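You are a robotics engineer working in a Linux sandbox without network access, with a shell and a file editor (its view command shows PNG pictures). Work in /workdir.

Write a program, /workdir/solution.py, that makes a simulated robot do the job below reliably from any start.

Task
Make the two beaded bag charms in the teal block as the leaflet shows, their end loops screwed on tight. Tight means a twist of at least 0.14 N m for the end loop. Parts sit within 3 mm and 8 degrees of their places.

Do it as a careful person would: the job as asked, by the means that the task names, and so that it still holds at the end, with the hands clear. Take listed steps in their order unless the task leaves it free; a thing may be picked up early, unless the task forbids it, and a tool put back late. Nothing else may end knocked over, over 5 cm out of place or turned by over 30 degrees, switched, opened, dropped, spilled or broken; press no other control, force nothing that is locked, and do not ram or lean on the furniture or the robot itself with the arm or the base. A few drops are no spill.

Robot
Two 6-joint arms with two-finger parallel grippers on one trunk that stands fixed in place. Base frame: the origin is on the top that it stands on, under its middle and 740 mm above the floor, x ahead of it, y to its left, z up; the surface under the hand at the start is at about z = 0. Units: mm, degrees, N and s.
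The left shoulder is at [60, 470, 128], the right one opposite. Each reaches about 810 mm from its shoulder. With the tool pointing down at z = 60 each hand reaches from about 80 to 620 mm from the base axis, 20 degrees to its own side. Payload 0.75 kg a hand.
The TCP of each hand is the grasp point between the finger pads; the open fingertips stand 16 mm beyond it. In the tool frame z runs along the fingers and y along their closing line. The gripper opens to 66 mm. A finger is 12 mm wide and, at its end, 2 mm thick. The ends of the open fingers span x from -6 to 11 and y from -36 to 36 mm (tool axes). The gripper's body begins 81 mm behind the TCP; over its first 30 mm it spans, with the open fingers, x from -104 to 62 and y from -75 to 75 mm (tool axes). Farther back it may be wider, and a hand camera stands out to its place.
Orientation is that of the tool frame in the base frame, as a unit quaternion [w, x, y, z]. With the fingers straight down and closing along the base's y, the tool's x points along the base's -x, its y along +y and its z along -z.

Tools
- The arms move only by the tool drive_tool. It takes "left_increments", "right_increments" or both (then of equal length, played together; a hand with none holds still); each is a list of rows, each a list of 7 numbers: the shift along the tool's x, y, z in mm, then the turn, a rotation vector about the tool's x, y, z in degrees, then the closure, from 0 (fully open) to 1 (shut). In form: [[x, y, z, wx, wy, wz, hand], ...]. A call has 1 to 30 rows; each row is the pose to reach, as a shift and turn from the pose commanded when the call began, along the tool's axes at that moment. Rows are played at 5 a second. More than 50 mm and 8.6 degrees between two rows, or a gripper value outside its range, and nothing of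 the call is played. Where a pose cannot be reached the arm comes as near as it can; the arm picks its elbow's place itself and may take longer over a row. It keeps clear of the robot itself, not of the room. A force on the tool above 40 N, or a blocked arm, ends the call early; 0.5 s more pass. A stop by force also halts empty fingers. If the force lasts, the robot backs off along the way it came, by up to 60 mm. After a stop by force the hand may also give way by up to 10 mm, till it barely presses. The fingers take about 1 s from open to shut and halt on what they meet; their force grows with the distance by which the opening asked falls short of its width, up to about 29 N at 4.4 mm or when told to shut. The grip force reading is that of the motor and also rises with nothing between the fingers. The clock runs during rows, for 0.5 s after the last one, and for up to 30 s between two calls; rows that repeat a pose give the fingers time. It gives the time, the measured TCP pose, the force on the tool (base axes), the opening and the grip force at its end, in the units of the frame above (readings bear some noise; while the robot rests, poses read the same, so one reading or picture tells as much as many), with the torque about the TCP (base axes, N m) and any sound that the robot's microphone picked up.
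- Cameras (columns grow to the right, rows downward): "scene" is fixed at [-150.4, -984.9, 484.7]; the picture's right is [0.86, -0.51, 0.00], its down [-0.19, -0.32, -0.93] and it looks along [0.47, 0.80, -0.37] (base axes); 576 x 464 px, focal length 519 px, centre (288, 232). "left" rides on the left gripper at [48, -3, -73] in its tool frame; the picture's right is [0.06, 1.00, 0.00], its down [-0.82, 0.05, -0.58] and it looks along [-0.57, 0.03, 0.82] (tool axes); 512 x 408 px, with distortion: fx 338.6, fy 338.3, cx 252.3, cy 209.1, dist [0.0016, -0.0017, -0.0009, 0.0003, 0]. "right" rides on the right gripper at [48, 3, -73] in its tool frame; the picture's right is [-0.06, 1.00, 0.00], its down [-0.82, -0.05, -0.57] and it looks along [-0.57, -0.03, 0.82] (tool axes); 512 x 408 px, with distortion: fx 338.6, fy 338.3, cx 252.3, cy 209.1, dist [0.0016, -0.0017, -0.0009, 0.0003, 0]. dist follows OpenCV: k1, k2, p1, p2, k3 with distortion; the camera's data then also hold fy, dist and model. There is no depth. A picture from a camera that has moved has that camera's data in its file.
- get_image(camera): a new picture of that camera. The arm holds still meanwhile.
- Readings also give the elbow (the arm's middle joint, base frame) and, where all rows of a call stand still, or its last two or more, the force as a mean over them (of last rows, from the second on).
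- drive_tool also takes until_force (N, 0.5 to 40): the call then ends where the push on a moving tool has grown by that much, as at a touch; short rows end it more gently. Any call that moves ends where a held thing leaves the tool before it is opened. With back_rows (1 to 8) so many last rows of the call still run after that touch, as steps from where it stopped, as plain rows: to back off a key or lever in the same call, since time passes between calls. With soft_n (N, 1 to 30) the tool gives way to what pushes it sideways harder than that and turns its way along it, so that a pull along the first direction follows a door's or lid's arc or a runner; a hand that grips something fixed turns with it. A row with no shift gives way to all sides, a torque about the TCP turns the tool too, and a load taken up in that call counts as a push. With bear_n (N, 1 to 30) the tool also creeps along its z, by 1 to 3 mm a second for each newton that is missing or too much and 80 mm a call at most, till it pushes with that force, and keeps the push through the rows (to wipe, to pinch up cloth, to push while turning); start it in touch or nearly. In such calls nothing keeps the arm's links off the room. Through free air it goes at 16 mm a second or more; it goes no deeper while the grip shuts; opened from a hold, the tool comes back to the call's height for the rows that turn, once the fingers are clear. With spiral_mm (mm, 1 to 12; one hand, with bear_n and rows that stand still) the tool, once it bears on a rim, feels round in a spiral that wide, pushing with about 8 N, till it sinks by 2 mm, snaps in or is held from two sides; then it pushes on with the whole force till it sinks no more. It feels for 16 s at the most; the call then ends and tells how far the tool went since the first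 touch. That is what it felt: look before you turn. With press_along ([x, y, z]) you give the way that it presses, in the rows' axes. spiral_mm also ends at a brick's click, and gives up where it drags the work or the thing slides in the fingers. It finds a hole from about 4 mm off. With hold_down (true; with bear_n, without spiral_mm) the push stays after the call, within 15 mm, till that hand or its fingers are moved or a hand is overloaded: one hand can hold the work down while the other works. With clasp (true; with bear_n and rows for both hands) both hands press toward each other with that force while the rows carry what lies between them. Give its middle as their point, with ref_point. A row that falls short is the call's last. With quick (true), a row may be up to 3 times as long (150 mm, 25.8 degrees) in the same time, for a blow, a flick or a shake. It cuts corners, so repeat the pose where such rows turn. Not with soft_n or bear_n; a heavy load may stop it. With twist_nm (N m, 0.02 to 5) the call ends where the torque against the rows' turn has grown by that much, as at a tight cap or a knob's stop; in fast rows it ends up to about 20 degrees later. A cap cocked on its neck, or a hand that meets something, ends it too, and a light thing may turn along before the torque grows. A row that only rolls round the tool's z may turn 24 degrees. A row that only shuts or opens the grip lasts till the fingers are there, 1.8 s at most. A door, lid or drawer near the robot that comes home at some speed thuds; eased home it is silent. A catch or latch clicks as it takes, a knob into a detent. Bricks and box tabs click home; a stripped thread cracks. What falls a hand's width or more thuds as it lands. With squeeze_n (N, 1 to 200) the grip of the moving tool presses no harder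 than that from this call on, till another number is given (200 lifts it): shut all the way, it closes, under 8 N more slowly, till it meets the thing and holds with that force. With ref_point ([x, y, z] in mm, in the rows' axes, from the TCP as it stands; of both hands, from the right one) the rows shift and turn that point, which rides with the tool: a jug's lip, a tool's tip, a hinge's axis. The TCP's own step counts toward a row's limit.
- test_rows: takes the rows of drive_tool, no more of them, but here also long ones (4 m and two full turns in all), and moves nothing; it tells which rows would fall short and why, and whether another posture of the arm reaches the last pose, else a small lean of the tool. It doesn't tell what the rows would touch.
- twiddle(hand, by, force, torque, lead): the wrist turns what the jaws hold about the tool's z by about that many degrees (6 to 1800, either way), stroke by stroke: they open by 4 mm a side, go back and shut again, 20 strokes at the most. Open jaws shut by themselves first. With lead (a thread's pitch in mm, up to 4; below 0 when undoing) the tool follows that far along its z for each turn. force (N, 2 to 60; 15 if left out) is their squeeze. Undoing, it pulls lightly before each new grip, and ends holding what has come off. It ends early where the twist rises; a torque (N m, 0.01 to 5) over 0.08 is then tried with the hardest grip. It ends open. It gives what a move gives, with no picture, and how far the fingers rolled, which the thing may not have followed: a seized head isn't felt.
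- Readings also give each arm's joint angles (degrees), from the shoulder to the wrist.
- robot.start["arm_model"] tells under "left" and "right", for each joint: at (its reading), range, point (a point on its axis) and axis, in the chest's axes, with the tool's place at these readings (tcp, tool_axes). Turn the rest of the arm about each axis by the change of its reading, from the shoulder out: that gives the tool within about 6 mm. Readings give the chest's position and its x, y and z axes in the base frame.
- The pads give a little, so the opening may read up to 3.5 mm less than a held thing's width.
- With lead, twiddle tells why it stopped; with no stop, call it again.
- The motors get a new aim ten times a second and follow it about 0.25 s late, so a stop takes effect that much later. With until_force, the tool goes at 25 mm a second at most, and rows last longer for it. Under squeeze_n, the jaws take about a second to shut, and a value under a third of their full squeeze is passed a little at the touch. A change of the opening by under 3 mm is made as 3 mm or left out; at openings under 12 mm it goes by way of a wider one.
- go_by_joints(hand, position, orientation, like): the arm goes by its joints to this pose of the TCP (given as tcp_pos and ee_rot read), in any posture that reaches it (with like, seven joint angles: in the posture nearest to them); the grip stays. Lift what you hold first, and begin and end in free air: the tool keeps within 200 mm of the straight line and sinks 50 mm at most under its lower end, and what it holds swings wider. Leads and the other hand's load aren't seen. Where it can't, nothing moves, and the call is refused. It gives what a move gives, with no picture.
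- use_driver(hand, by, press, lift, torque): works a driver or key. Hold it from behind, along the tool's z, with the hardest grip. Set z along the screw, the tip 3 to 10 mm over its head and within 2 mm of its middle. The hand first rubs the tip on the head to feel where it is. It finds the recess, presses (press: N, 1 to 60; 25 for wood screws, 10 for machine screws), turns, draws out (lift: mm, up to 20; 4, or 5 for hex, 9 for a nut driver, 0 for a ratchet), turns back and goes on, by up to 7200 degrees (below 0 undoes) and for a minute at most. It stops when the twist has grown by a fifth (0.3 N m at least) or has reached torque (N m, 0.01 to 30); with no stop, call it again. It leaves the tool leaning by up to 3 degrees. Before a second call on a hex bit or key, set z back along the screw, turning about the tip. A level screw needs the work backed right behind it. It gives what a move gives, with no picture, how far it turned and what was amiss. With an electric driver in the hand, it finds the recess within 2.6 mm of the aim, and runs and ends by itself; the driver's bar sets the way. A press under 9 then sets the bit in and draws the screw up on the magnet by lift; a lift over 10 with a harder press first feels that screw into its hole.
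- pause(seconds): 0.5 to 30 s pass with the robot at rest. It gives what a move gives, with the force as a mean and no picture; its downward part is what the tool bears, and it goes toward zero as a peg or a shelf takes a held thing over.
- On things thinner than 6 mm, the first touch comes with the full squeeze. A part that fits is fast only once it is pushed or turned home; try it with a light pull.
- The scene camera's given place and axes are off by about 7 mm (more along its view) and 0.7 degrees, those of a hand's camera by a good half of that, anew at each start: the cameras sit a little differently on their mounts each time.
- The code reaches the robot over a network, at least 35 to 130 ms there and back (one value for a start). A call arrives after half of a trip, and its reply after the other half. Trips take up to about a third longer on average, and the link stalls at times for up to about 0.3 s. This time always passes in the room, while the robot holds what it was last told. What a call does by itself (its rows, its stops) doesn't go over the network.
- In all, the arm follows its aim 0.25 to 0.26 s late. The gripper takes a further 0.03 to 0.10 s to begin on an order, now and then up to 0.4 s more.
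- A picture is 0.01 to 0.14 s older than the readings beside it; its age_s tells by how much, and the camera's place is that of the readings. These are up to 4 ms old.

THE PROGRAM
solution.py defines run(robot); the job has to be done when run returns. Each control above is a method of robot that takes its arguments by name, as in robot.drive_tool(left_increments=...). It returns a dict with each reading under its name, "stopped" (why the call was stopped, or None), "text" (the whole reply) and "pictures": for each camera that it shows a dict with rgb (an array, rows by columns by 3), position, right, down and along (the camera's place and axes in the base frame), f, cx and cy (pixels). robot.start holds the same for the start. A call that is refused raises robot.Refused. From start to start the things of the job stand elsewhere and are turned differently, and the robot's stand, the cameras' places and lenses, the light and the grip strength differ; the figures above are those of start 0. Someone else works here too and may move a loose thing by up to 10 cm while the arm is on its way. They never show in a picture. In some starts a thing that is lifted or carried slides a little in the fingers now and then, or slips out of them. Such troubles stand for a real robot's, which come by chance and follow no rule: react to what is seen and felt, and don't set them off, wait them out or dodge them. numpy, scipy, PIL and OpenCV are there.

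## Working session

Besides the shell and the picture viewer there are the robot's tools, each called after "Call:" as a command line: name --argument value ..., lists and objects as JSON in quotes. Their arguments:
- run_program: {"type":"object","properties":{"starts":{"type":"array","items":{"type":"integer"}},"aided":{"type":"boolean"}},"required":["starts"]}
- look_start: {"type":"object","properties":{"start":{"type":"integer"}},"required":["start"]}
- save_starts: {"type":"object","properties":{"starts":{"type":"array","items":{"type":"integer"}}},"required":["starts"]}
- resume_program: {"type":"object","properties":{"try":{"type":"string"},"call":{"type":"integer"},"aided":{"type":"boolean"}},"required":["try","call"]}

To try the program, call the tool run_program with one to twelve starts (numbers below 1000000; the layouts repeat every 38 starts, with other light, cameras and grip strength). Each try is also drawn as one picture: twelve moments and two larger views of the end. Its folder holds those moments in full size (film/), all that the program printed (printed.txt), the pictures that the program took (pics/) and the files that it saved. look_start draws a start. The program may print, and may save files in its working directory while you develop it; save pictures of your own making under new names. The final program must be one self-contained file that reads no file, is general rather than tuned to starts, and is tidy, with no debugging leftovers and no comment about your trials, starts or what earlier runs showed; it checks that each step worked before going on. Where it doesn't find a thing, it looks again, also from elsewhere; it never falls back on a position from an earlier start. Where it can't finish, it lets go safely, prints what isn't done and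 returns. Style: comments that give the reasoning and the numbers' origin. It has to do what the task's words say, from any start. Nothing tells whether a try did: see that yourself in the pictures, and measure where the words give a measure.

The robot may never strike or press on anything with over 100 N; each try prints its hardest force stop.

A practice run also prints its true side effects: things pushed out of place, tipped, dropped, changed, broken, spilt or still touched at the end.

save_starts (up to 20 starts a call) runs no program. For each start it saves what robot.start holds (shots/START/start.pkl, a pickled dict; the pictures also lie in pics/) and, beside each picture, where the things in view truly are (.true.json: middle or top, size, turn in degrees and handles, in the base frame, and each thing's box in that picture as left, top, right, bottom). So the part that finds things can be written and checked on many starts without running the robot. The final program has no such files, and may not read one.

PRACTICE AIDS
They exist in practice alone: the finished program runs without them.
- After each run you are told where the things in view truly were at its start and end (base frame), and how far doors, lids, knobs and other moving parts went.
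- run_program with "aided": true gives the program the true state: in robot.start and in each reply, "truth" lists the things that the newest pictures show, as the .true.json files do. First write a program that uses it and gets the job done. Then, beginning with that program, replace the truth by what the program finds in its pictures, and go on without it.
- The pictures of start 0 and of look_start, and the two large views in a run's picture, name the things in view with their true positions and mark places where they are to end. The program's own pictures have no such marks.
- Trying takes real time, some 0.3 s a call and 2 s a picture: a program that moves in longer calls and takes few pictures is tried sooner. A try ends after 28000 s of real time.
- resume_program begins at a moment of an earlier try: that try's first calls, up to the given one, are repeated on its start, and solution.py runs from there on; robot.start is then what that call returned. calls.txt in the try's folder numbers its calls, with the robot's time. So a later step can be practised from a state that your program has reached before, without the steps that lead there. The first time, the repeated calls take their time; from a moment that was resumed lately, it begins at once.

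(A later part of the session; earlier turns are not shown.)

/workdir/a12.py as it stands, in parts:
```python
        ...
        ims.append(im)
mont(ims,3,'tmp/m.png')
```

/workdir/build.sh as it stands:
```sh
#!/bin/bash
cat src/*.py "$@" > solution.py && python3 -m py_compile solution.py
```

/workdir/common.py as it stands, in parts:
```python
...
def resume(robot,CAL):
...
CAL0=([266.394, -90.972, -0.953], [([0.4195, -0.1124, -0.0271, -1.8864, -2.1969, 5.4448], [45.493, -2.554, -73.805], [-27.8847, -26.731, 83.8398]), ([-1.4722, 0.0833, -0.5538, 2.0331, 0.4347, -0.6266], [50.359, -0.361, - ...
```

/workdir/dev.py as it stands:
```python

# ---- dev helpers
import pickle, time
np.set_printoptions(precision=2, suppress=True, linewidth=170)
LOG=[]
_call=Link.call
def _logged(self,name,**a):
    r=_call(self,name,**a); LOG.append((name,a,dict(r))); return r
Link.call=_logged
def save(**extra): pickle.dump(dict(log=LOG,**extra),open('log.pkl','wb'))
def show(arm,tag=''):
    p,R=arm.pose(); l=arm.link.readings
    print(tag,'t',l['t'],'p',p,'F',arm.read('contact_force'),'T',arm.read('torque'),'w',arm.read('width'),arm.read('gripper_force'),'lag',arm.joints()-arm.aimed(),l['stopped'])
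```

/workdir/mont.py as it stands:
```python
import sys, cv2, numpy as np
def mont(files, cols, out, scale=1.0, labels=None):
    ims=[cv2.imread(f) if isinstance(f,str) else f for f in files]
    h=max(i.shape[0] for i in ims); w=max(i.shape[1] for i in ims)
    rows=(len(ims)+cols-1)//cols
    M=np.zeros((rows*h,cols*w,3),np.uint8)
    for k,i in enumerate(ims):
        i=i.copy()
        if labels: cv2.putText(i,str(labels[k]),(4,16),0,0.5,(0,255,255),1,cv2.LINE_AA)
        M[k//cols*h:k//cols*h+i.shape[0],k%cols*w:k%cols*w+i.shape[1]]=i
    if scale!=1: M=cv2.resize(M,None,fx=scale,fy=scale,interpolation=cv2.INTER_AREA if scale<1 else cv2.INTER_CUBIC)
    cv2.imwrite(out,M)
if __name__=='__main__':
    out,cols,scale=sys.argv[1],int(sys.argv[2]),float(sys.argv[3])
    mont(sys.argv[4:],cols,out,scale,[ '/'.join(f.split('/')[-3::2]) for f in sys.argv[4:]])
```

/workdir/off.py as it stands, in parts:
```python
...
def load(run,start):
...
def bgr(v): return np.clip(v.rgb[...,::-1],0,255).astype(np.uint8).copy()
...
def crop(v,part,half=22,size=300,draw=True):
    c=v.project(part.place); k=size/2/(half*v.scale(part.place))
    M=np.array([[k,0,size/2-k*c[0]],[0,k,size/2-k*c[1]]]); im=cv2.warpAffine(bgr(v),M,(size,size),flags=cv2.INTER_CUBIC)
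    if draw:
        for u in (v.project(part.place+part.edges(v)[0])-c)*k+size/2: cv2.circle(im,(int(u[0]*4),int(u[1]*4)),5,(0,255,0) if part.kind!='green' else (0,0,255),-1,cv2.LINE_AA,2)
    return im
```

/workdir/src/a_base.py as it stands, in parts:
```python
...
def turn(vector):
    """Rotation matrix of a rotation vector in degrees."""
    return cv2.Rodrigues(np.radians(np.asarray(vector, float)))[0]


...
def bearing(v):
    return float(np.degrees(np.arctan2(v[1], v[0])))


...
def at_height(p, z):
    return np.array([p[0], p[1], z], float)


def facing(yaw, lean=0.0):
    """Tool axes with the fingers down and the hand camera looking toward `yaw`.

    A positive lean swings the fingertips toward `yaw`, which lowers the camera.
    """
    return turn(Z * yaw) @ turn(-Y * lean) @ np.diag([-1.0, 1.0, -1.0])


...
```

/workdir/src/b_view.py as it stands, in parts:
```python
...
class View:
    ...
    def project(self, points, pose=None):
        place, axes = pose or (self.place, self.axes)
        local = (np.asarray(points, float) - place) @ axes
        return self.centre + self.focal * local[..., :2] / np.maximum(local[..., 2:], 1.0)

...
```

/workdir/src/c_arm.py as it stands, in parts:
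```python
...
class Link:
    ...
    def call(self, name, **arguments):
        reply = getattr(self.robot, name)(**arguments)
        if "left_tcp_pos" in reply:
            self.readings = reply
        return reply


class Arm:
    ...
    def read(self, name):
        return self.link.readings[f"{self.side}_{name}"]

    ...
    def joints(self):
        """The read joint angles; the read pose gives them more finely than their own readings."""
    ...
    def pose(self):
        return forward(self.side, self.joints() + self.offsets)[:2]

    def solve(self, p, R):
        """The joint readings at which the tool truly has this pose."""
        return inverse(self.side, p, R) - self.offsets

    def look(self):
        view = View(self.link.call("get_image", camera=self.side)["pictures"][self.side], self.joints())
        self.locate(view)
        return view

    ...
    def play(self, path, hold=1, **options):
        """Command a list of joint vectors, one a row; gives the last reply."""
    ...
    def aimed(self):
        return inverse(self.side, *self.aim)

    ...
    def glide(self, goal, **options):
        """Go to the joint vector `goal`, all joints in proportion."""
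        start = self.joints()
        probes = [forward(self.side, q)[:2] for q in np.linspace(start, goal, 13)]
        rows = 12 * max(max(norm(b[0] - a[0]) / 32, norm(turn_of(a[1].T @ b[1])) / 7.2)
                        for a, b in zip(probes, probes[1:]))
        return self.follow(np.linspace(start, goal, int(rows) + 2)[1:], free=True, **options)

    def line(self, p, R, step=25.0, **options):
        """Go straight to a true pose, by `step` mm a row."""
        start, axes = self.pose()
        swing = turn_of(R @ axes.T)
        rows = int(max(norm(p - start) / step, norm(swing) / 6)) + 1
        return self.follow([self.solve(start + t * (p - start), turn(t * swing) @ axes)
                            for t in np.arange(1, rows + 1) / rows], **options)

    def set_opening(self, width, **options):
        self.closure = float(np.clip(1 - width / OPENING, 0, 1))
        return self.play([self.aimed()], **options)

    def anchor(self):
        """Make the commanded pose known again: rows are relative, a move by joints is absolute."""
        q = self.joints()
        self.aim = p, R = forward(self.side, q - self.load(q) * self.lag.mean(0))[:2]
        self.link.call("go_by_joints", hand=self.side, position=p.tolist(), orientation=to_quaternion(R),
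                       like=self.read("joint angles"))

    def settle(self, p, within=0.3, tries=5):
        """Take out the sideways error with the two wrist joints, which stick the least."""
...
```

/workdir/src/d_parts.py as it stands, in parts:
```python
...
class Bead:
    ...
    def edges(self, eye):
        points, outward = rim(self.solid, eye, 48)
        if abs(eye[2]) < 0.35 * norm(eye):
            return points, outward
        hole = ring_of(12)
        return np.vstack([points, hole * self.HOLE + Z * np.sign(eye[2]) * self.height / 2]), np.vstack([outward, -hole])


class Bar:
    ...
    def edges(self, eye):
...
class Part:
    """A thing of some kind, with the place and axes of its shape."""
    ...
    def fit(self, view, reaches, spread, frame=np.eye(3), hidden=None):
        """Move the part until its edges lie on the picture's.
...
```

Call:
resume_program --try "010_start0" --call 125

```text
start 0: the program ran to its end; ended at 186 s after 22 calls; force stops 0; side effects: ch eye1 is still touched; picture: runs/011_start0/film.png
truly, at the start (base frame, mm): charm bar middle [219.0, 107.0, 49.0], turned -88.0 degrees; round bead middle [173.0, -36.0, 9.0], turned -100.0 degrees; long bead middle [278.0, 166.0, 10.0], turned -123.0 degrees; flat bead middle [361.0, -310.0, 5.0], turned -46.0 degrees; faceted bead middle [369.0, -97.0, 8.0], turned -19.0 degrees; charm bar middle [392.0, -177.0, 49.0], turned -47.0 degrees; faceted bead middle [277.0, -346.0, 8.0], turned 76.0 degrees; flat bead middle [164.0, 125.0, 5.0], turned -96.0 degrees; round bead middle [223.0, 203.0, 9.0], turned -134.0 degrees; long bead middle [85.0, -139.0, 10.0], turned -104.0 degrees; end loop middle [340.0, -186.0, 8.0], turned -139.0 degrees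; end loop middle [242.0, -265.0, 8.0], turned -22.0 degrees; leaflet middle [543.0, -41.0, 133.0], turned -95.0 degrees; bead pattern card middle [490.0, -496.0, 133.0], turned -66.0 degrees; round stone middle [270.0, 505.0, 8.0], turned -90.0 degrees
truly, at the end (base frame, mm): charm bar middle [219.0, 107.0, 49.0], turned -88.0 degrees; round bead middle [173.0, -36.0, 9.0], turned -100.0 degrees; long bead middle [278.0, 166.0, 10.0], turned -123.0 degrees; flat bead middle [361.0, -310.0, 5.0], turned -46.0 degrees; faceted bead middle [369.0, -97.0, 8.0], turned -19.0 degrees; charm bar middle [261.0, -133.0, 71.0], turned -90.0 degrees; faceted bead middle [277.0, -346.0, 8.0], turned 76.0 degrees; flat bead middle [164.0, 125.0, 5.0], turned -96.0 degrees; round bead middle [223.0, 203.0, 9.0], turned -134.0 degrees; long bead middle [85.0, -139.0, 10.0], turned -104.0 degrees; end loop middle [340.0, -186.0, 8.0], turned -139.0 degrees; end loop middle [261.0, -133.0, 132.0], turned -66.0 degrees; leaflet middle [543.0, -41.0, 133.0], turned -95.0 degrees; round stone middle [270.0, 505.0, 8.0], turned -90.0 degrees; oval stone middle [205.0, 510.0, 8.0], turned -65.0 degrees; bead pattern card middle [490.0, -496.0, 133.0], turned -66.0 degrees
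fit 0.891566265060241
own [ 3.54 -0.12 12.66] [ 0.39  1.46 -4.24]
rod 1.0 [ 266.1  -135.05   22.97]
   settle [-1.15  0.68] [0.4  0.01] [-0.03 -0.02  0.04  0.37  0.01 -0.05]
   settle [-0.17  0.34] [ 0.09 -0.06] [ 0.01  0.05 -0.07  0.    0.01  0.01]
0.2745920446749316
over t 171.6 p [ 266.26 -131.56  133.72] F [-0.6, -1.0, -0.1] T [-0.17, 0.01, 0.0] w 15.1 28.7 lag [ 0.04  0.83  0.44 -0.33  0.29  0.02] None
[ 0.27 -0.04 -0.91]
3 [-0.01  0.94 -3.66]
on t 172.5 p [ 265.98 -130.58  130.97] F [0.3, 0.4, 2.4] T [0.05, 0.03, -0.02] w 15.1 29.2 lag [ 0.05  0.3  -0.14  0.07  0.16  0.05] None
5 [-0.4   0.75 -4.75]
on t 173.4 p [ 265.59 -130.76  129.88] F [0.9, 3.0, 3.1] T [-0.15, -0.01, 0.03] w 15.1 29.1 lag [ 0.31  1.1  -0.23 -0.27  0.4  -0.13] None
7 [ 0.96  2.02 -4.74]
on t 174.5 p [ 266.95 -129.49  129.89] F [2.0, 4.5, 9.8] T [-0.07, 0.1, -0.07] w 15.1 28.8 lag [ 0.22  0.39 -0.3  -0.14 -0.01  0.31] None
9 [ 0.86  1.92 -4.84]
on t 175.6 p [ 266.85 -129.59  129.79] F [1.7, 1.0, 11.5] T [0.02, 0.03, 0.0] w 15.1 28.5 lag [ 0.14 -0.13 -0.5  -0.02  0.16  0.14] None
[-0.99  0.91 -7.02]
turn t 178.1 p [ 267.54 -131.56  127.61] F [-1.1, -0.2, 7.5] T [0.17, 0.02, -0.04] w 14.5 28.9 lag [ 0.28 -0.07 -0.15 -0.02  0.04  0.19] None
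[-0.65  0.66 -9.56]
turn t 180.4 p [ 269.01 -134.28  125.07] F [0.1, 4.9, 3.3] T [-0.08, 0.12, 0.02] w 14.2 28.5 lag [ 0.36  0.72  0.1   0.17 -0.02 -0.4 ] None
[-2.38 -0.   -9.32]
turn t 182.8 p [ 266.32 -137.48  125.31] F [0.5, 4.4, -0.5] T [0.2, -0.1, 0.06] w 14.2 29.1 lag [ 0.34  1.35  0.03  0.06 -0.07 -0.13] None
[-0.7   1.4  -9.55]
turn t 185.1 p [ 265.54 -137.2   125.08] F [1.9, 5.9, -0.9] T [0.23, -0.05, 0.03] w 14.2 28.8 lag [ 0.12  1.39  0.01  0.27 -0.06 -0.35] None
[ 0.83  1.07 -2.24]
pull t 186.1 p [ 267.06 -137.53  132.39] F [0.9, 1.5, -4.9] T [0.2, -0.14, -0.01] w 14.2 28.5 lag [ 0.17  1.69  0.72 -0.03 -0.11 -0.29] None
```

```bash
cd /workdir && tail -24 runs/011_start0/calls.txt; cat > a11.py <<'EOF'
exec(open('off.py').read())
D,arms,V=load('011_start0',0)
ims=[]
for v in V:
    im=bgr(v)[20:260,145:385]; ims.append(cv2.resize((255*(im/255.)**0.8).astype(np.uint8),(480,480),interpolation=cv2.INTER_CUBIC))
v=V[0]; rod=Part('rod',[266.1,-135.05,22.97],np.eye(3))
for u in v.project(rod.place+rod.edges(v)[0]): cv2.circle(ims[0],(int((u[0]-145+.25)*2),int((u[1]-20+.25)*2)),1,(0,255,0),-1)
mont(ims,4,'tmp/m.png')
EOF
python3 a11.py
```

```text
124 163.1 s drive_tool
125 164.2 s drive_tool
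126 165.2 s pause
127 165.3 s get_image
128 165.3 s get_image
129 166.2 s go_by_joints
130 167.3 s drive_tool
131 167.3 s get_image
132 168.9 s drive_tool
133 170.1 s drive_tool
134 170.8 s drive_tool
135 171.6 s drive_tool
136 172.5 s drive_tool
137 173.4 s drive_tool
138 174.5 s drive_tool
139 175.6 s drive_tool
140 175.7 s get_image
141 178.1 s drive_tool
142 180.4 s drive_tool
143 182.8 s drive_tool
144 185.1 s drive_tool
145 185.2 s get_image
146 186.1 s drive_tool
147 186.2 s get_image
```

View /workdir/tmp/m.png

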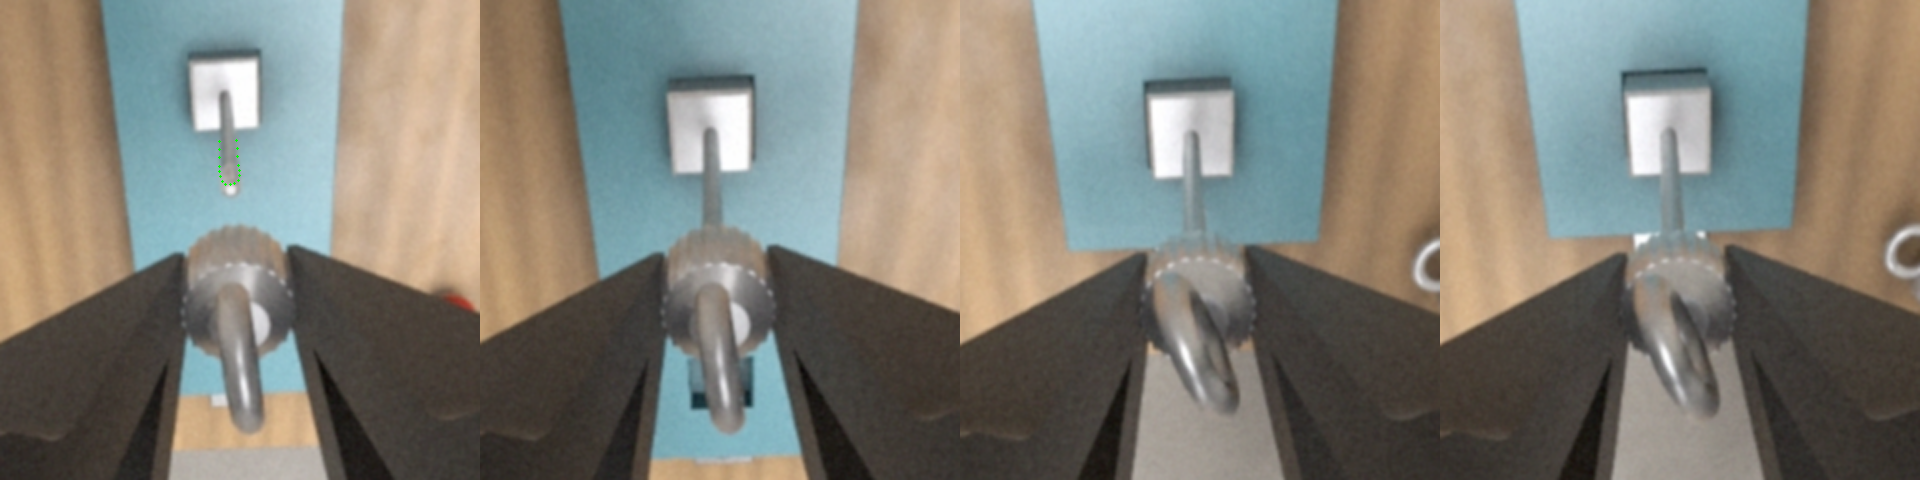

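```bash
cd /workdir && cat > e8.py <<'EOF'
def run(robot):
    link,arms,b=resume(robot,CAL0); L,arm=arms
    try:
        arm.anchor()
        arm.set_opening(30); show(arm,'open'); v=arm.look(); p,A=v.tool
        loop=Part('loop',[266,-133,114.5],turn(Z*-66))
        print('fit',loop.fit(v,(8,6,3,2),np.array([2,2,.7,.5,.5,8])),loop.place,bearing(loop.axes[:,0]))
        R=facing(90); g=at_height(loop.place,loop.place[2]+11)
        arm.glide(arm.solve(g,R)); print(arm.settle(g)); arm.look()
        for k in range(6):
            r=link.call('twiddle',hand='right',by=360,lead=0.8,torque=0.17,force=20); show(arm,'tw'); print([l for l in r['text'].split('\n') if not l.startswith(('left_','right_','chest','t:'))]); v=arm.look()
            if k==0: print(r.keys())
            if r['stopped']: break
        arm.anchor(); arm.set_opening(40); arm.line(arm.pose()[0]+Z*50,arm.pose()[1]); arm.look()
    finally:
        save(cal=[(a.offsets,a.mount) for a in arms],block=b)
EOF
./build.sh dev.py common.py e8.py
```

```text
(no output)
```

Call:
resume_program --try "011_start0" --call 144

```text
start 0: the program ran to its end; ended at 323 s after 26 calls; force stops 0; side effects: none; picture: runs/012_start0/film.png
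truly, at the start (base frame, mm): charm bar middle [219.0, 107.0, 49.0], turned -88.0 degrees; round bead middle [173.0, -36.0, 9.0], turned -100.0 degrees; long bead middle [278.0, 166.0, 10.0], turned -123.0 degrees; flat bead middle [361.0, -310.0, 5.0], turned -46.0 degrees; faceted bead middle [369.0, -97.0, 8.0], turned -19.0 degrees; charm bar middle [392.0, -177.0, 49.0], turned -47.0 degrees; faceted bead middle [277.0, -346.0, 8.0], turned 76.0 degrees; flat bead middle [164.0, 125.0, 5.0], turned -96.0 degrees; round bead middle [223.0, 203.0, 9.0], turned -134.0 degrees; long bead middle [85.0, -139.0, 10.0], turned -104.0 degrees; end loop middle [340.0, -186.0, 8.0], turned -139.0 degrees; end loop middle [242.0, -265.0, 8.0], turned -22.0 degrees; leaflet middle [543.0, -41.0, 133.0], turned -95.0 degrees; bead pattern card middle [490.0, -496.0, 133.0], turned -66.0 degrees; round stone middle [270.0, 505.0, 8.0], turned -90.0 degrees
truly, at the end (base frame, mm): charm bar middle [219.0, 107.0, 49.0], turned -88.0 degrees; round bead middle [173.0, -36.0, 9.0], turned -100.0 degrees; long bead middle [278.0, 166.0, 10.0], turned -123.0 degrees; flat bead middle [361.0, -310.0, 5.0], turned -46.0 degrees; faceted bead middle [369.0, -97.0, 8.0], turned -19.0 degrees; charm bar middle [260.0, -132.0, 63.0], turned -92.0 degrees; faceted bead middle [277.0, -346.0, 8.0], turned 76.0 degrees; flat bead middle [164.0, 125.0, 5.0], turned -96.0 degrees; round bead middle [223.0, 203.0, 9.0], turned -134.0 degrees; long bead middle [85.0, -139.0, 10.0], turned -104.0 degrees; end loop middle [340.0, -186.0, 8.0], turned -139.0 degrees; end loop middle [260.0, -133.0, 121.0], turned -69.0 degrees; leaflet middle [543.0, -41.0, 133.0], turned -95.0 degrees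; round stone middle [270.0, 505.0, 8.0], turned -90.0 degrees; oval stone middle [205.0, 510.0, 8.0], turned -65.0 degrees; bead pattern card middle [490.0, -496.0, 133.0], turned -66.0 degrees
open t 188.2 p [ 265.44 -137.1   125.28] F [-1.8, -3.5, -1.2] T [0.12, -0.06, -0.01] w 30.2 0.2 lag [0.04 0.75 0.51 0.03 0.07 0.27] None
fit 0.6708860759493671 [ 266.18 -132.54  113.13] -68.8807566692266
   settle [-0.53  0.29] [0.18 0.01] [-0.01  0.09 -0.15  0.35 -0.04 -0.11]
   settle [-0.06 -1.03] [-0.15  0.26] [-0.02 -0.08  0.08 -0.34  0.56 -0.08]
   settle [0.12 1.67] [ 0.23 -0.43] [ 0.    0.02 -0.02  0.26 -0.43  0.09]
0.14501271890225764
tw t 216.4 p [ 268.36 -133.33  123.72] F [1.5, 4.5, 0.8] T [-0.02, 0.01, -0.05] w 24.4 0.1 lag [ -0.37   0.6    0.99  -0.1   -0.32 179.18] None
['fingers rolled: 360.0', 'strokes: 3']
dict_keys(['stopped', 'text', 't', 'left_tcp_pos', 'left_ee_rot', 'left_contact_force', 'left_mean force', 'left_torque', 'left_width', 'left_gripper_force', 'left_joint angles', 'left_elbow', 'right_tcp_pos', 'right_ee_rot', 'right_contact_force', 'right_mean force', 'right_torque', 'right_width', 'right_gripper_force', 'right_joint angles', 'right_elbow', 'chest position', 'chest axes', 'fingers rolled', 'strokes', 'pictures'])
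tw t 243.0 p [ 267.96 -133.72  123.42] F [-1.3, -1.9, -0.7] T [0.01, 0.01, 0.0] w 24.4 0.1 lag [ -0.33   0.46   1.25  -0.13  -0.55 178.74] None
['fingers rolled: 360.0', 'strokes: 3']
tw t 269.4 p [ 264.84 -132.68  122.42] F [-2.7, -4.4, -2.5] T [0.12, -0.11, 0.0] w 24.4 0.0 lag [  0.13   0.67   1.15  -0.13  -0.19 178.88] None
['fingers rolled: 360.0', 'strokes: 3']
tw t 296.2 p [ 266.07 -132.71  121.5 ] F [1.4, 1.6, 1.3] T [-0.03, 0.05, 0.01] w 24.4 0.1 lag [  0.04   0.56   1.5   -0.25  -0.87 178.35] None
['fingers rolled: 360.0', 'strokes: 3']
tw t 319.5 p [ 266.6  -131.33  121.5 ] F [0.9, 0.0, -0.4] T [0.1, -0.09, 0.01] w 24.4 0.1 lag [ 0.12  0.86  1.08 -0.35 -0.69 96.97] the twist at the wrist rose to the torque asked for
['fingers rolled: 81.0', 'strokes: 3', 'stopped: the twist at the wrist rose to the torque asked for']
```

```bash
cd /workdir && tail -28 runs/012_start0/calls.txt; cat > a11.py <<'EOF'
exec(open('off.py').read())
D,arms,V=load('012_start0',0)
ims=[]
for v in V:
    im=bgr(v)[20:260,145:385]; ims.append(cv2.resize((255*(im/255.)**0.8).astype(np.uint8),(480,480),interpolation=cv2.INTER_CUBIC))
mont(ims,4,'tmp/m.png')
EOF
python3 a11.py
```

```text
143 182.8 s drive_tool
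144 185.1 s drive_tool
145 186.2 s pause
146 186.2 s get_image
147 186.2 s get_image
148 187.1 s go_by_joints
149 188.2 s drive_tool
150 188.2 s get_image
151 193.0 s drive_tool
152 194.8 s drive_tool
153 195.5 s drive_tool
154 196.2 s drive_tool
155 197.0 s drive_tool
156 197.1 s get_image
157 216.4 s twiddle
158 216.4 s get_image
159 243.0 s twiddle
160 243.1 s get_image
161 269.4 s twiddle
162 269.5 s get_image
163 296.2 s twiddle
164 296.3 s get_image
165 319.5 s twiddle
166 319.5 s get_image
167 320.3 s go_by_joints
168 321.6 s drive_tool
169 323.0 s drive_tool
170 323.0 s get_image
```

View /workdir/tmp/m.png

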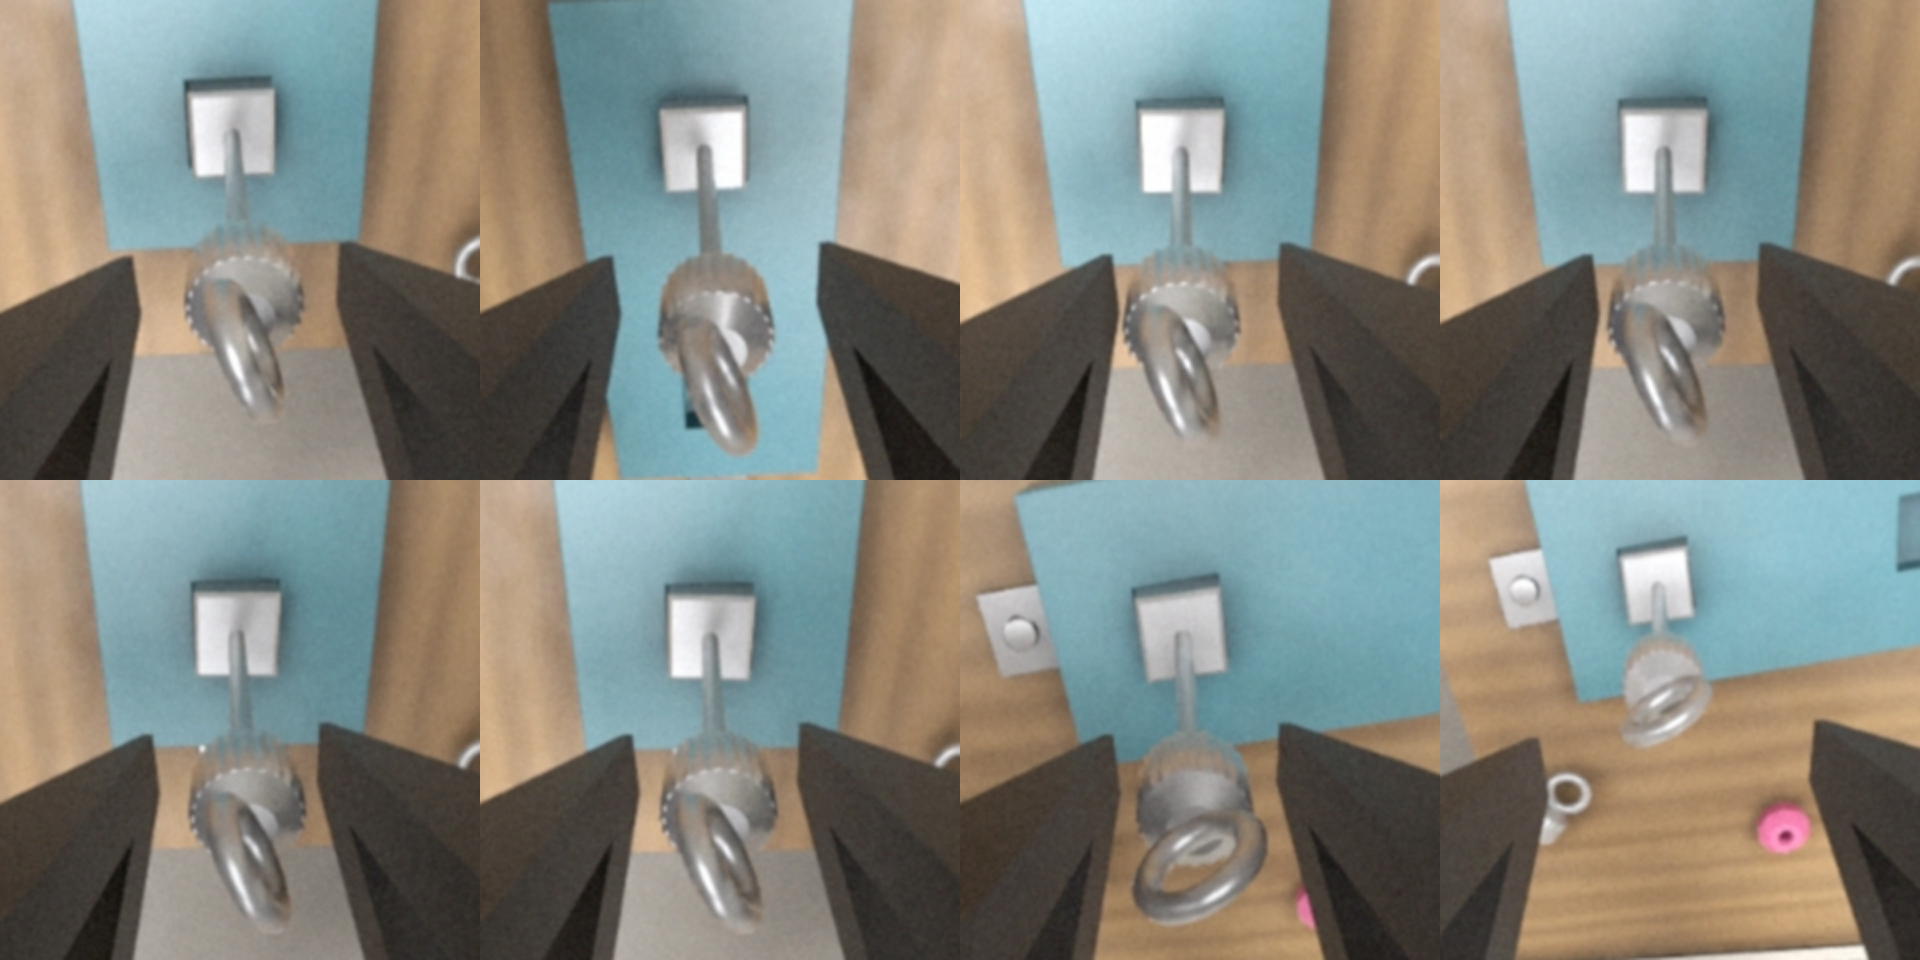

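```bash
cd /workdir && cat > e9.py <<'EOF'
def ring_yaw(arm,loop):
    v=arm.look(); best=max(((lambda l:(l.fit(v,(6,3,2),np.array([1.5,1.5,.5,.5,.5,8])),l))(Part('loop',loop.place,turn(Z*a))) for a in range(0,180,15)),key=lambda t:t[0]); print('   ring',round(best[0],2),best[1].place,bearing(best[1].axes[:,0])%180); return best[1]
def run(robot):
    link,arms,b=resume(robot,CAL0); L,arm=arms
    try:
        arm.anchor()
        loop=ring_yaw(arm,Part('loop',[266,-132.5,111],np.eye(3)))
        p=at_height(loop.place,122)
        arm.set_opening(30)
        arm.glide(arm.solve(p,facing(111))); arm.settle(p)
        arm.set_opening(0); show(arm,'grip'); q=arm.aimed(); q0=arm.joints()[5]
        for k in range(1,41):
            arm.play([q+np.eye(6)[5]*3*k],hold=2); print(k*3,'q6 %.2f lag %.2f'%(arm.joints()[5]-q0,arm.joints()[5]-arm.aimed()[5]),arm.read('torque'),arm.read('width'),arm.read('gripper_force'),[l for l in link.readings['text'].split('\n') if not l.startswith(('left_','right','chest','t:'))])
            if k%8==0: ring_yaw(arm,loop)
        arm.set_opening(30); ring_yaw(arm,loop)
    finally:
        save(cal=[(a.offsets,a.mount) for a in arms],block=b)
EOF
./build.sh dev.py common.py e9.py
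```

```text
(no output)
```

Call:
resume_program --try "012_start0" --call 164

```text
start 0: the program ran to its end; ended at 358 s after 59 calls; force stops 0; side effects: none; picture: runs/013_start0/film.png
truly, at the start (base frame, mm): charm bar middle [219.0, 107.0, 49.0], turned -88.0 degrees; round bead middle [173.0, -36.0, 9.0], turned -100.0 degrees; long bead middle [278.0, 166.0, 10.0], turned -123.0 degrees; flat bead middle [361.0, -310.0, 5.0], turned -46.0 degrees; faceted bead middle [369.0, -97.0, 8.0], turned -19.0 degrees; charm bar middle [392.0, -177.0, 49.0], turned -47.0 degrees; faceted bead middle [277.0, -346.0, 8.0], turned 76.0 degrees; flat bead middle [164.0, 125.0, 5.0], turned -96.0 degrees; round bead middle [223.0, 203.0, 9.0], turned -134.0 degrees; long bead middle [85.0, -139.0, 10.0], turned -104.0 degrees; end loop middle [340.0, -186.0, 8.0], turned -139.0 degrees; end loop middle [242.0, -265.0, 8.0], turned -22.0 degrees; leaflet middle [543.0, -41.0, 133.0], turned -95.0 degrees; bead pattern card middle [490.0, -496.0, 133.0], turned -66.0 degrees; round stone middle [270.0, 505.0, 8.0], turned -90.0 degrees
truly, at the end (base frame, mm): charm bar middle [219.0, 107.0, 49.0], turned -88.0 degrees; round bead middle [173.0, -36.0, 9.0], turned -100.0 degrees; long bead middle [278.0, 166.0, 10.0], turned -123.0 degrees; flat bead middle [361.0, -310.0, 5.0], turned -46.0 degrees; faceted bead middle [369.0, -97.0, 8.0], turned -19.0 degrees; charm bar middle [267.0, -130.0, 64.0], turned -90.0 degrees; faceted bead middle [277.0, -346.0, 8.0], turned 76.0 degrees; flat bead middle [164.0, 125.0, 5.0], turned -96.0 degrees; round bead middle [223.0, 203.0, 9.0], turned -134.0 degrees; long bead middle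 [85.0, -139.0, 10.0], turned -104.0 degrees; end loop middle [340.0, -186.0, 8.0], turned -139.0 degrees; end loop middle [277.0, -129.0, 121.0], turned -67.0 degrees; leaflet middle [543.0, -41.0, 133.0], turned -95.0 degrees; round stone middle [270.0, 505.0, 8.0], turned -90.0 degrees; oval stone middle [205.0, 510.0, 8.0], turned -65.0 degrees; bead pattern card middle [490.0, -496.0, 133.0], turned -66.0 degrees
 -0.14, 0.02] 14.2 29.0 []
12 q6 12.15 lag 0.14 [-0.04, 0.02, -0.01] 14.2 29.0 []
15 q6 14.39 lag -0.61 [0.28, -0.17, 0.05] 14.2 28.8 []
18 q6 17.46 lag -0.54 [-0.07, 0.12, 0.08] 14.2 29.1 []
21 q6 20.49 lag -0.51 [-0.06, 0.1, 0.12] 14.2 29.0 []
24 q6 23.40 lag -0.61 [-0.08, 0.03, 0.14] 14.2 29.6 []
   ring 0.65 [ 265.72 -131.15  109.86] 112.32190792127103
27 q6 26.22 lag -0.79 [0.01, 0.06, 0.15] 14.2 29.1 []
30 q6 28.79 lag -1.22 [-0.05, 0.04, 0.21] 14.2 29.1 []
33 q6 30.84 lag -2.17 [-0.16, -0.12, 0.28] 14.2 29.2 []
36 q6 34.46 lag -1.55 [0.17, -0.28, 0.28] 14.5 29.0 []
39 q6 37.68 lag -1.33 [-0.03, 0.0, 0.15] 14.8 29.2 []
42 q6 40.59 lag -1.42 [-0.25, -0.02, 0.2] 14.8 28.9 []
45 q6 45.05 lag 0.05 [-0.07, 0.02, -0.02] 14.5 28.9 []
48 q6 47.61 lag -0.40 [-0.23, -0.03, 0.07] 14.5 28.7 []
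   ring 0.42 [ 266.57 -131.04  110.01] 62.06339393289866
51 q6 50.88 lag -0.12 [-0.03, 0.03, 0.03] 14.2 28.7 []
54 q6 53.54 lag -0.46 [-0.06, 0.05, 0.01] 13.9 29.0 []
57 q6 56.70 lag -0.30 [0.0, 0.0, 0.07] 13.6 29.1 []
60 q6 59.42 lag -0.58 [-0.01, 0.02, 0.08] 13.6 29.0 []
63 q6 62.38 lag -0.62 [-0.04, 0.08, 0.11] 13.6 29.3 []
66 q6 64.90 lag -1.10 [-0.02, 0.01, 0.1] 13.6 29.1 []
69 q6 68.58 lag -0.42 [-0.11, 0.13, 0.09] 13.3 29.1 []
72 q6 71.27 lag -0.74 [-0.12, 0.12, 0.12] 13.3 28.7 []
   ring 0.45 [ 266.77 -132.1   109.43] 134.19366899604103
75 q6 74.87 lag -0.14 [-0.14, 0.14, 0.04] 12.8 29.4 []
78 q6 77.47 lag -0.53 [-0.19, 0.17, 0.08] 12.5 28.8 []
81 q6 80.40 lag -0.61 [-0.14, 0.19, 0.06] 12.2 29.2 []
84 q6 83.07 lag -0.93 [0.32, 0.07, 0.16] 11.9 29.0 []
87 q6 85.39 lag -1.62 [-0.17, 0.13, 0.2] 11.9 28.9 []
90 q6 90.01 lag 0.00 [0.1, -0.09, -0.01] 0.0 19.9 ['stopped in row 3 (right hand): the held thing left the tool; the commanded pose is now the measured one']
93 q6 92.93 lag -0.07 [0.15, -0.12, 0.05] 0.0 20.4 []
96 q6 95.84 lag -0.16 [0.0, 0.05, 0.04] 0.0 20.5 []
   ring 0.38 [ 264.87 -132.18  110.28] 17.931955497891046
99 q6 98.91 lag -0.09 [0.1, -0.03, 0.0] 0.0 20.3 []
102 q6 102.06 lag 0.05 [0.06, -0.06, -0.01] 0.0 20.0 []
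105 q6 104.87 lag -0.14 [0.14, -0.1, 0.01] 0.0 20.0 []
108 q6 107.97 lag -0.04 [-0.03, 0.03, 0.0] 0.0 20.2 []
111 q6 110.86 lag -0.15 [0.05, 0.0, 0.01] 0.0 19.8 []
114 q6 113.90 lag -0.10 [0.01, 0.03, -0.02] 0.0 20.6 []
117 q6 116.93 lag -0.08 [0.02, -0.01, 0.02] 0.0 20.6 []
120 q6 119.98 lag -0.03 [0.06, -0.03, 0.02] 0.0 20.3 []
   ring 0.41 [ 264.81 -132.22  110.55] 174.8971110331834
   ring 0.36 [ 266.19 -132.41  110.65] 171.43691160337605
```

```bash
cd /workdir && cat runs/013_start0/printed.txt | head -70
```

```text
   ring 0.67 [ 265.72 -132.14  110.62] 93.05990194059252
   settle [-1.73 -0.36] [0.39 0.35] [-0.02 -0.04  0.06  0.4   0.53  0.01]
   settle [0.42 0.85] [ 0.03 -0.27] [ 0.01  0.02 -0.07 -0.02 -0.3   0.12]
   settle [-0.32 -0.32] [0.03 0.13] [-0.01  0.03 -0.04  0.01  0.12 -0.01]
grip t 309.8 p [ 265.41 -132.4   122.69] F [0.0, -1.0, -0.3] T [0.17, -0.07, 0.01] w 15.1 28.6 lag [ 0.05  0.77  0.52 -0.18 -0.16 -0.  ] None
3 q6 2.87 lag -0.14 [0.27, -0.13, 0.07] 15.1 29.6 []
6 q6 5.75 lag -0.25 [0.18, -0.07, 0.0] 14.8 28.8 []
9 q6 9.06 lag 0.06 [0.2, -0.14, 0.02] 14.2 29.0 []
12 q6 12.15 lag 0.14 [-0.04, 0.02, -0.01] 14.2 29.0 []
15 q6 14.39 lag -0.61 [0.28, -0.17, 0.05] 14.2 28.8 []
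18 q6 17.46 lag -0.54 [-0.07, 0.12, 0.08] 14.2 29.1 []
21 q6 20.49 lag -0.51 [-0.06, 0.1, 0.12] 14.2 29.0 []
24 q6 23.40 lag -0.61 [-0.08, 0.03, 0.14] 14.2 29.6 []
   ring 0.65 [ 265.72 -131.15  109.86] 112.32190792127103
27 q6 26.22 lag -0.79 [0.01, 0.06, 0.15] 14.2 29.1 []
30 q6 28.79 lag -1.22 [-0.05, 0.04, 0.21] 14.2 29.1 []
33 q6 30.84 lag -2.17 [-0.16, -0.12, 0.28] 14.2 29.2 []
36 q6 34.46 lag -1.55 [0.17, -0.28, 0.28] 14.5 29.0 []
39 q6 37.68 lag -1.33 [-0.03, 0.0, 0.15] 14.8 29.2 []
42 q6 40.59 lag -1.42 [-0.25, -0.02, 0.2] 14.8 28.9 []
45 q6 45.05 lag 0.05 [-0.07, 0.02, -0.02] 14.5 28.9 []
48 q6 47.61 lag -0.40 [-0.23, -0.03, 0.07] 14.5 28.7 []
   ring 0.42 [ 266.57 -131.04  110.01] 62.06339393289866
51 q6 50.88 lag -0.12 [-0.03, 0.03, 0.03] 14.2 28.7 []
54 q6 53.54 lag -0.46 [-0.06, 0.05, 0.01] 13.9 29.0 []
57 q6 56.70 lag -0.30 [0.0, 0.0, 0.07] 13.6 29.1 []
60 q6 59.42 lag -0.58 [-0.01, 0.02, 0.08] 13.6 29.0 []
63 q6 62.38 lag -0.62 [-0.04, 0.08, 0.11] 13.6 29.3 []
66 q6 64.90 lag -1.10 [-0.02, 0.01, 0.1] 13.6 29.1 []
69 q6 68.58 lag -0.42 [-0.11, 0.13, 0.09] 13.3 29.1 []
72 q6 71.27 lag -0.74 [-0.12, 0.12, 0.12] 13.3 28.7 []
   ring 0.45 [ 266.77 -132.1   109.43] 134.19366899604103
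75 q6 74.87 lag -0.14 [-0.14, 0.14, 0.04] 12.8 29.4 []
78 q6 77.47 lag -0.53 [-0.19, 0.17, 0.08] 12.5 28.8 []
81 q6 80.40 lag -0.61 [-0.14, 0.19, 0.06] 12.2 29.2 []
84 q6 83.07 lag -0.93 [0.32, 0.07, 0.16] 11.9 29.0 []
87 q6 85.39 lag -1.62 [-0.17, 0.13, 0.2] 11.9 28.9 []
90 q6 90.01 lag 0.00 [0.1, -0.09, -0.01] 0.0 19.9 ['stopped in row 3 (right hand): the held thing left the tool; the commanded pose is now the measured one']
93 q6 92.93 lag -0.07 [0.15, -0.12, 0.05] 0.0 20.4 []
96 q6 95.84 lag -0.16 [0.0, 0.05, 0.04] 0.0 20.5 []
   ring 0.38 [ 264.87 -132.18  110.28] 17.931955497891046
99 q6 98.91 lag -0.09 [0.1, -0.03, 0.0] 0.0 20.3 []
102 q6 102.06 lag 0.05 [0.06, -0.06, -0.01] 0.0 20.0 []
105 q6 104.87 lag -0.14 [0.14, -0.1, 0.01] 0.0 20.0 []
108 q6 107.97 lag -0.04 [-0.03, 0.03, 0.0] 0.0 20.2 []
111 q6 110.86 lag -0.15 [0.05, 0.0, 0.01] 0.0 19.8 []
114 q6 113.90 lag -0.10 [0.01, 0.03, -0.02] 0.0 20.6 []
117 q6 116.93 lag -0.08 [0.02, -0.01, 0.02] 0.0 20.6 []
120 q6 119.98 lag -0.03 [0.06, -0.03, 0.02] 0.0 20.3 []
   ring 0.41 [ 264.81 -132.22  110.55] 174.8971110331834
   ring 0.36 [ 266.19 -132.41  110.65] 171.43691160337605
```

```bash
cd /workdir && sed -i "s/012_start0/013_start0/" a11.py && python3 a11.py
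```

```text
(no output)
```

View /workdir/tmp/m.png

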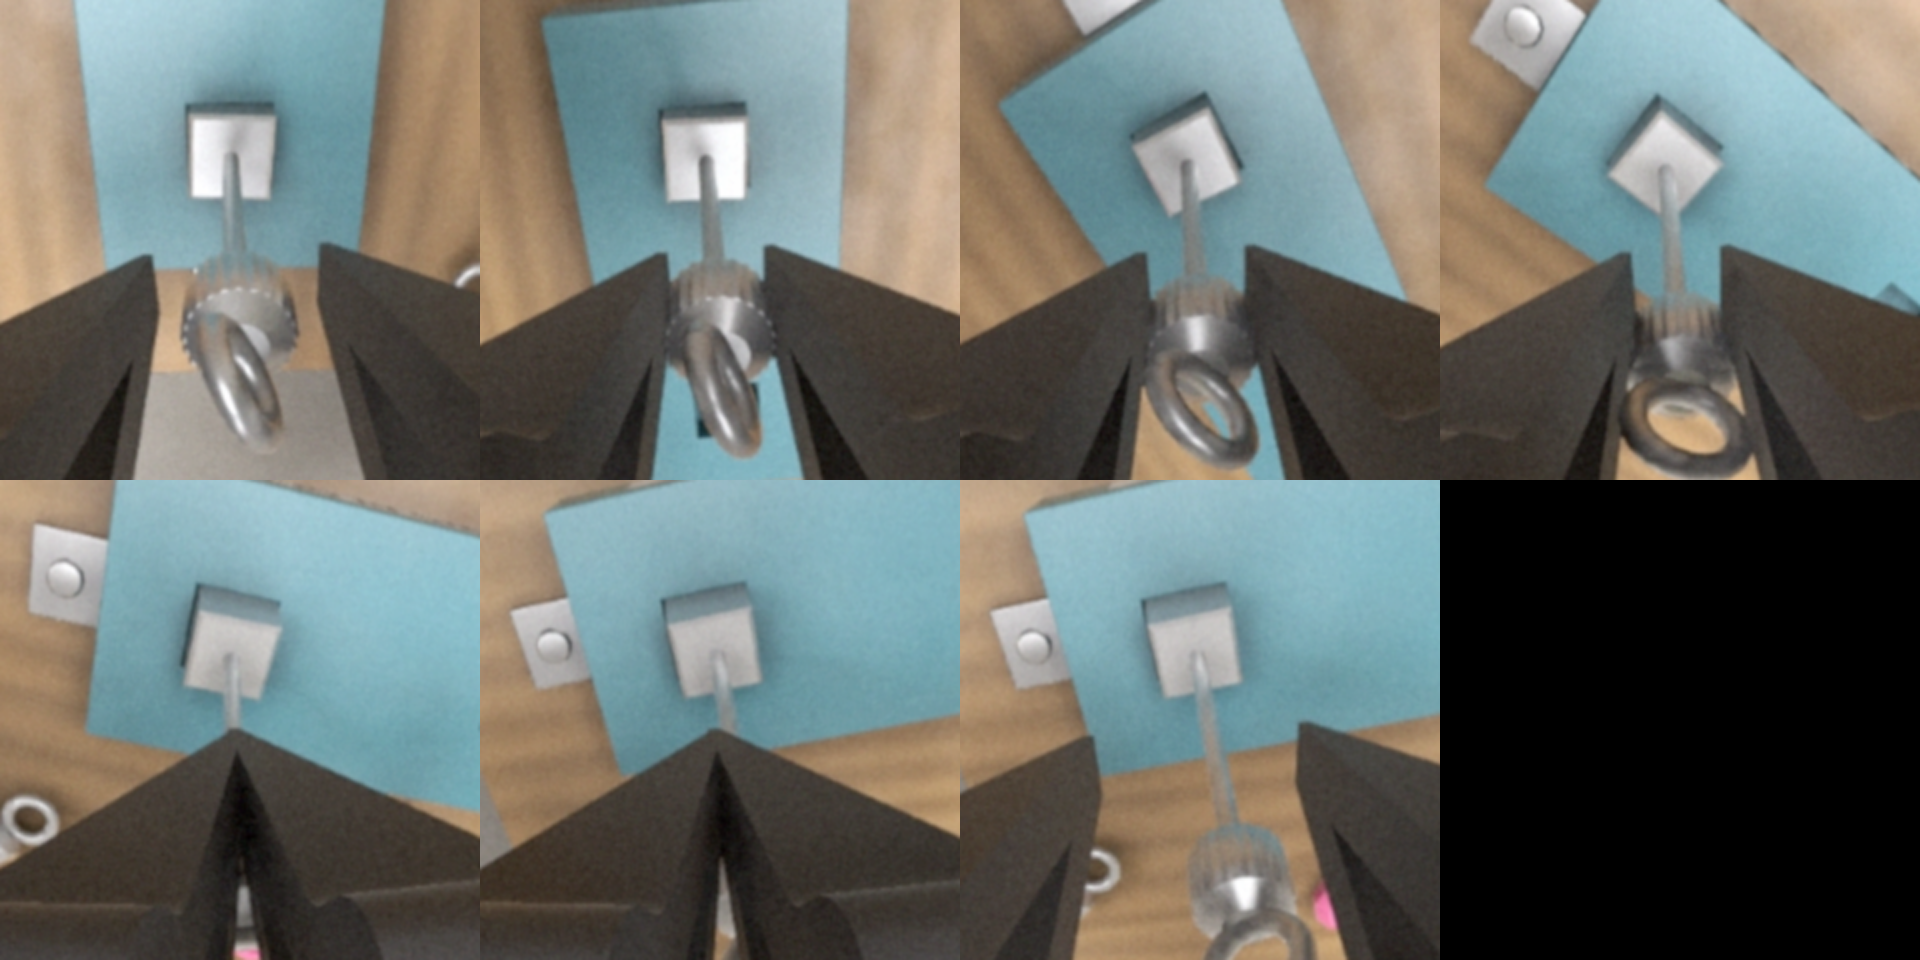

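```bash
cd /workdir && cat > a13.py <<'EOF'
exec(open('off.py').read())
ims=[]
for run,ks in (('011_start0',[1,2,3]),('012_start0',range(8)),('013_start0',[0])):
    D,arms,V=load(run,0)
    for k in ks:
        v=V[k]; p,A=v.tool; res=[]
        for a in range(0,180,10):
          for z in (110,113,116):
            l=Part('loop',[266,-132.5,z+(7 if (run,k)==('011_start0',3) else 0)],turn(Z*a)); m=l.fit(v,(8,4,2,2),np.array([2,2,2,.5,.5,6])); res.append((m,l))
        m,l=max(res,key=lambda t:t[0]); print(run,k,round(m,2),l.place,round(bearing(l.axes[:,0])%180,1),'tcp',p,'own',A.T@(l.place-p)); ims.append(crop(v,l,24,400))
mont(ims,4,'tmp/m.png')
EOF
python3 a13.py
```

```text
011_start0 1 0.71 [ 266.88 -132.44  116.05] 99.9 tcp [ 266.85 -129.59  129.79] own [ 2.99  0.06 13.71]
011_start0 2 0.78 [ 265.45 -133.47  112.86] 112.5 tcp [ 265.54 -137.2   125.08] own [ 3.68 -0.09 12.23]
011_start0 3 0.76 [ 266.91 -133.59  120.49] 112.0 tcp [ 267.06 -137.53  132.39] own [ 3.96 -0.14 11.9 ]
012_start0 0 0.71 [ 266.24 -132.58  112.94] 111.0 tcp [ 265.44 -137.1   125.28] own [ 4.47  0.77 12.35]
012_start0 1 0.78 [ 266.67 -132.28  113.45] 111.3 tcp [ 266.12 -132.41  124.92] own [-0.12 -0.62 11.46]
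012_start0 2 0.7 [ 265.72 -132.33  111.43] 112.5 tcp [ 268.36 -133.33  123.72] own [ 0.9  -2.59 12.31]
012_start0 3 0.72 [ 266.06 -131.75  112.93] 113.3 tcp [ 267.96 -133.72  123.42] own [ 1.89 -1.86 10.51]
012_start0 4 0.71 [ 265.81 -132.3   111.03] 116.3 tcp [ 264.84 -132.68  122.42] own [ 0.31  1.05 11.38]
012_start0 5 0.71 [ 265.83 -131.99  111.09] 118.0 tcp [ 266.07 -132.71  121.5 ] own [ 0.62 -0.22 10.42]
012_start0 6 0.9 [ 265.56 -131.91  111.52] 111.0 tcp [ 266.6  -131.33  121.5 ] own [ 0.96 -0.78  9.97]
012_start0 7 0.87 [ 266.21 -132.24  110.34] 108.1 tcp [ 266.69 -131.1   170.6 ] own [ 0.26 -1.7  60.25]
013_start0 0 0.7 [ 265.85 -132.92  109.28] 113.5 tcp [ 265.67 -132.8   121.4 ] own [-0.24  0.18 12.12]
```

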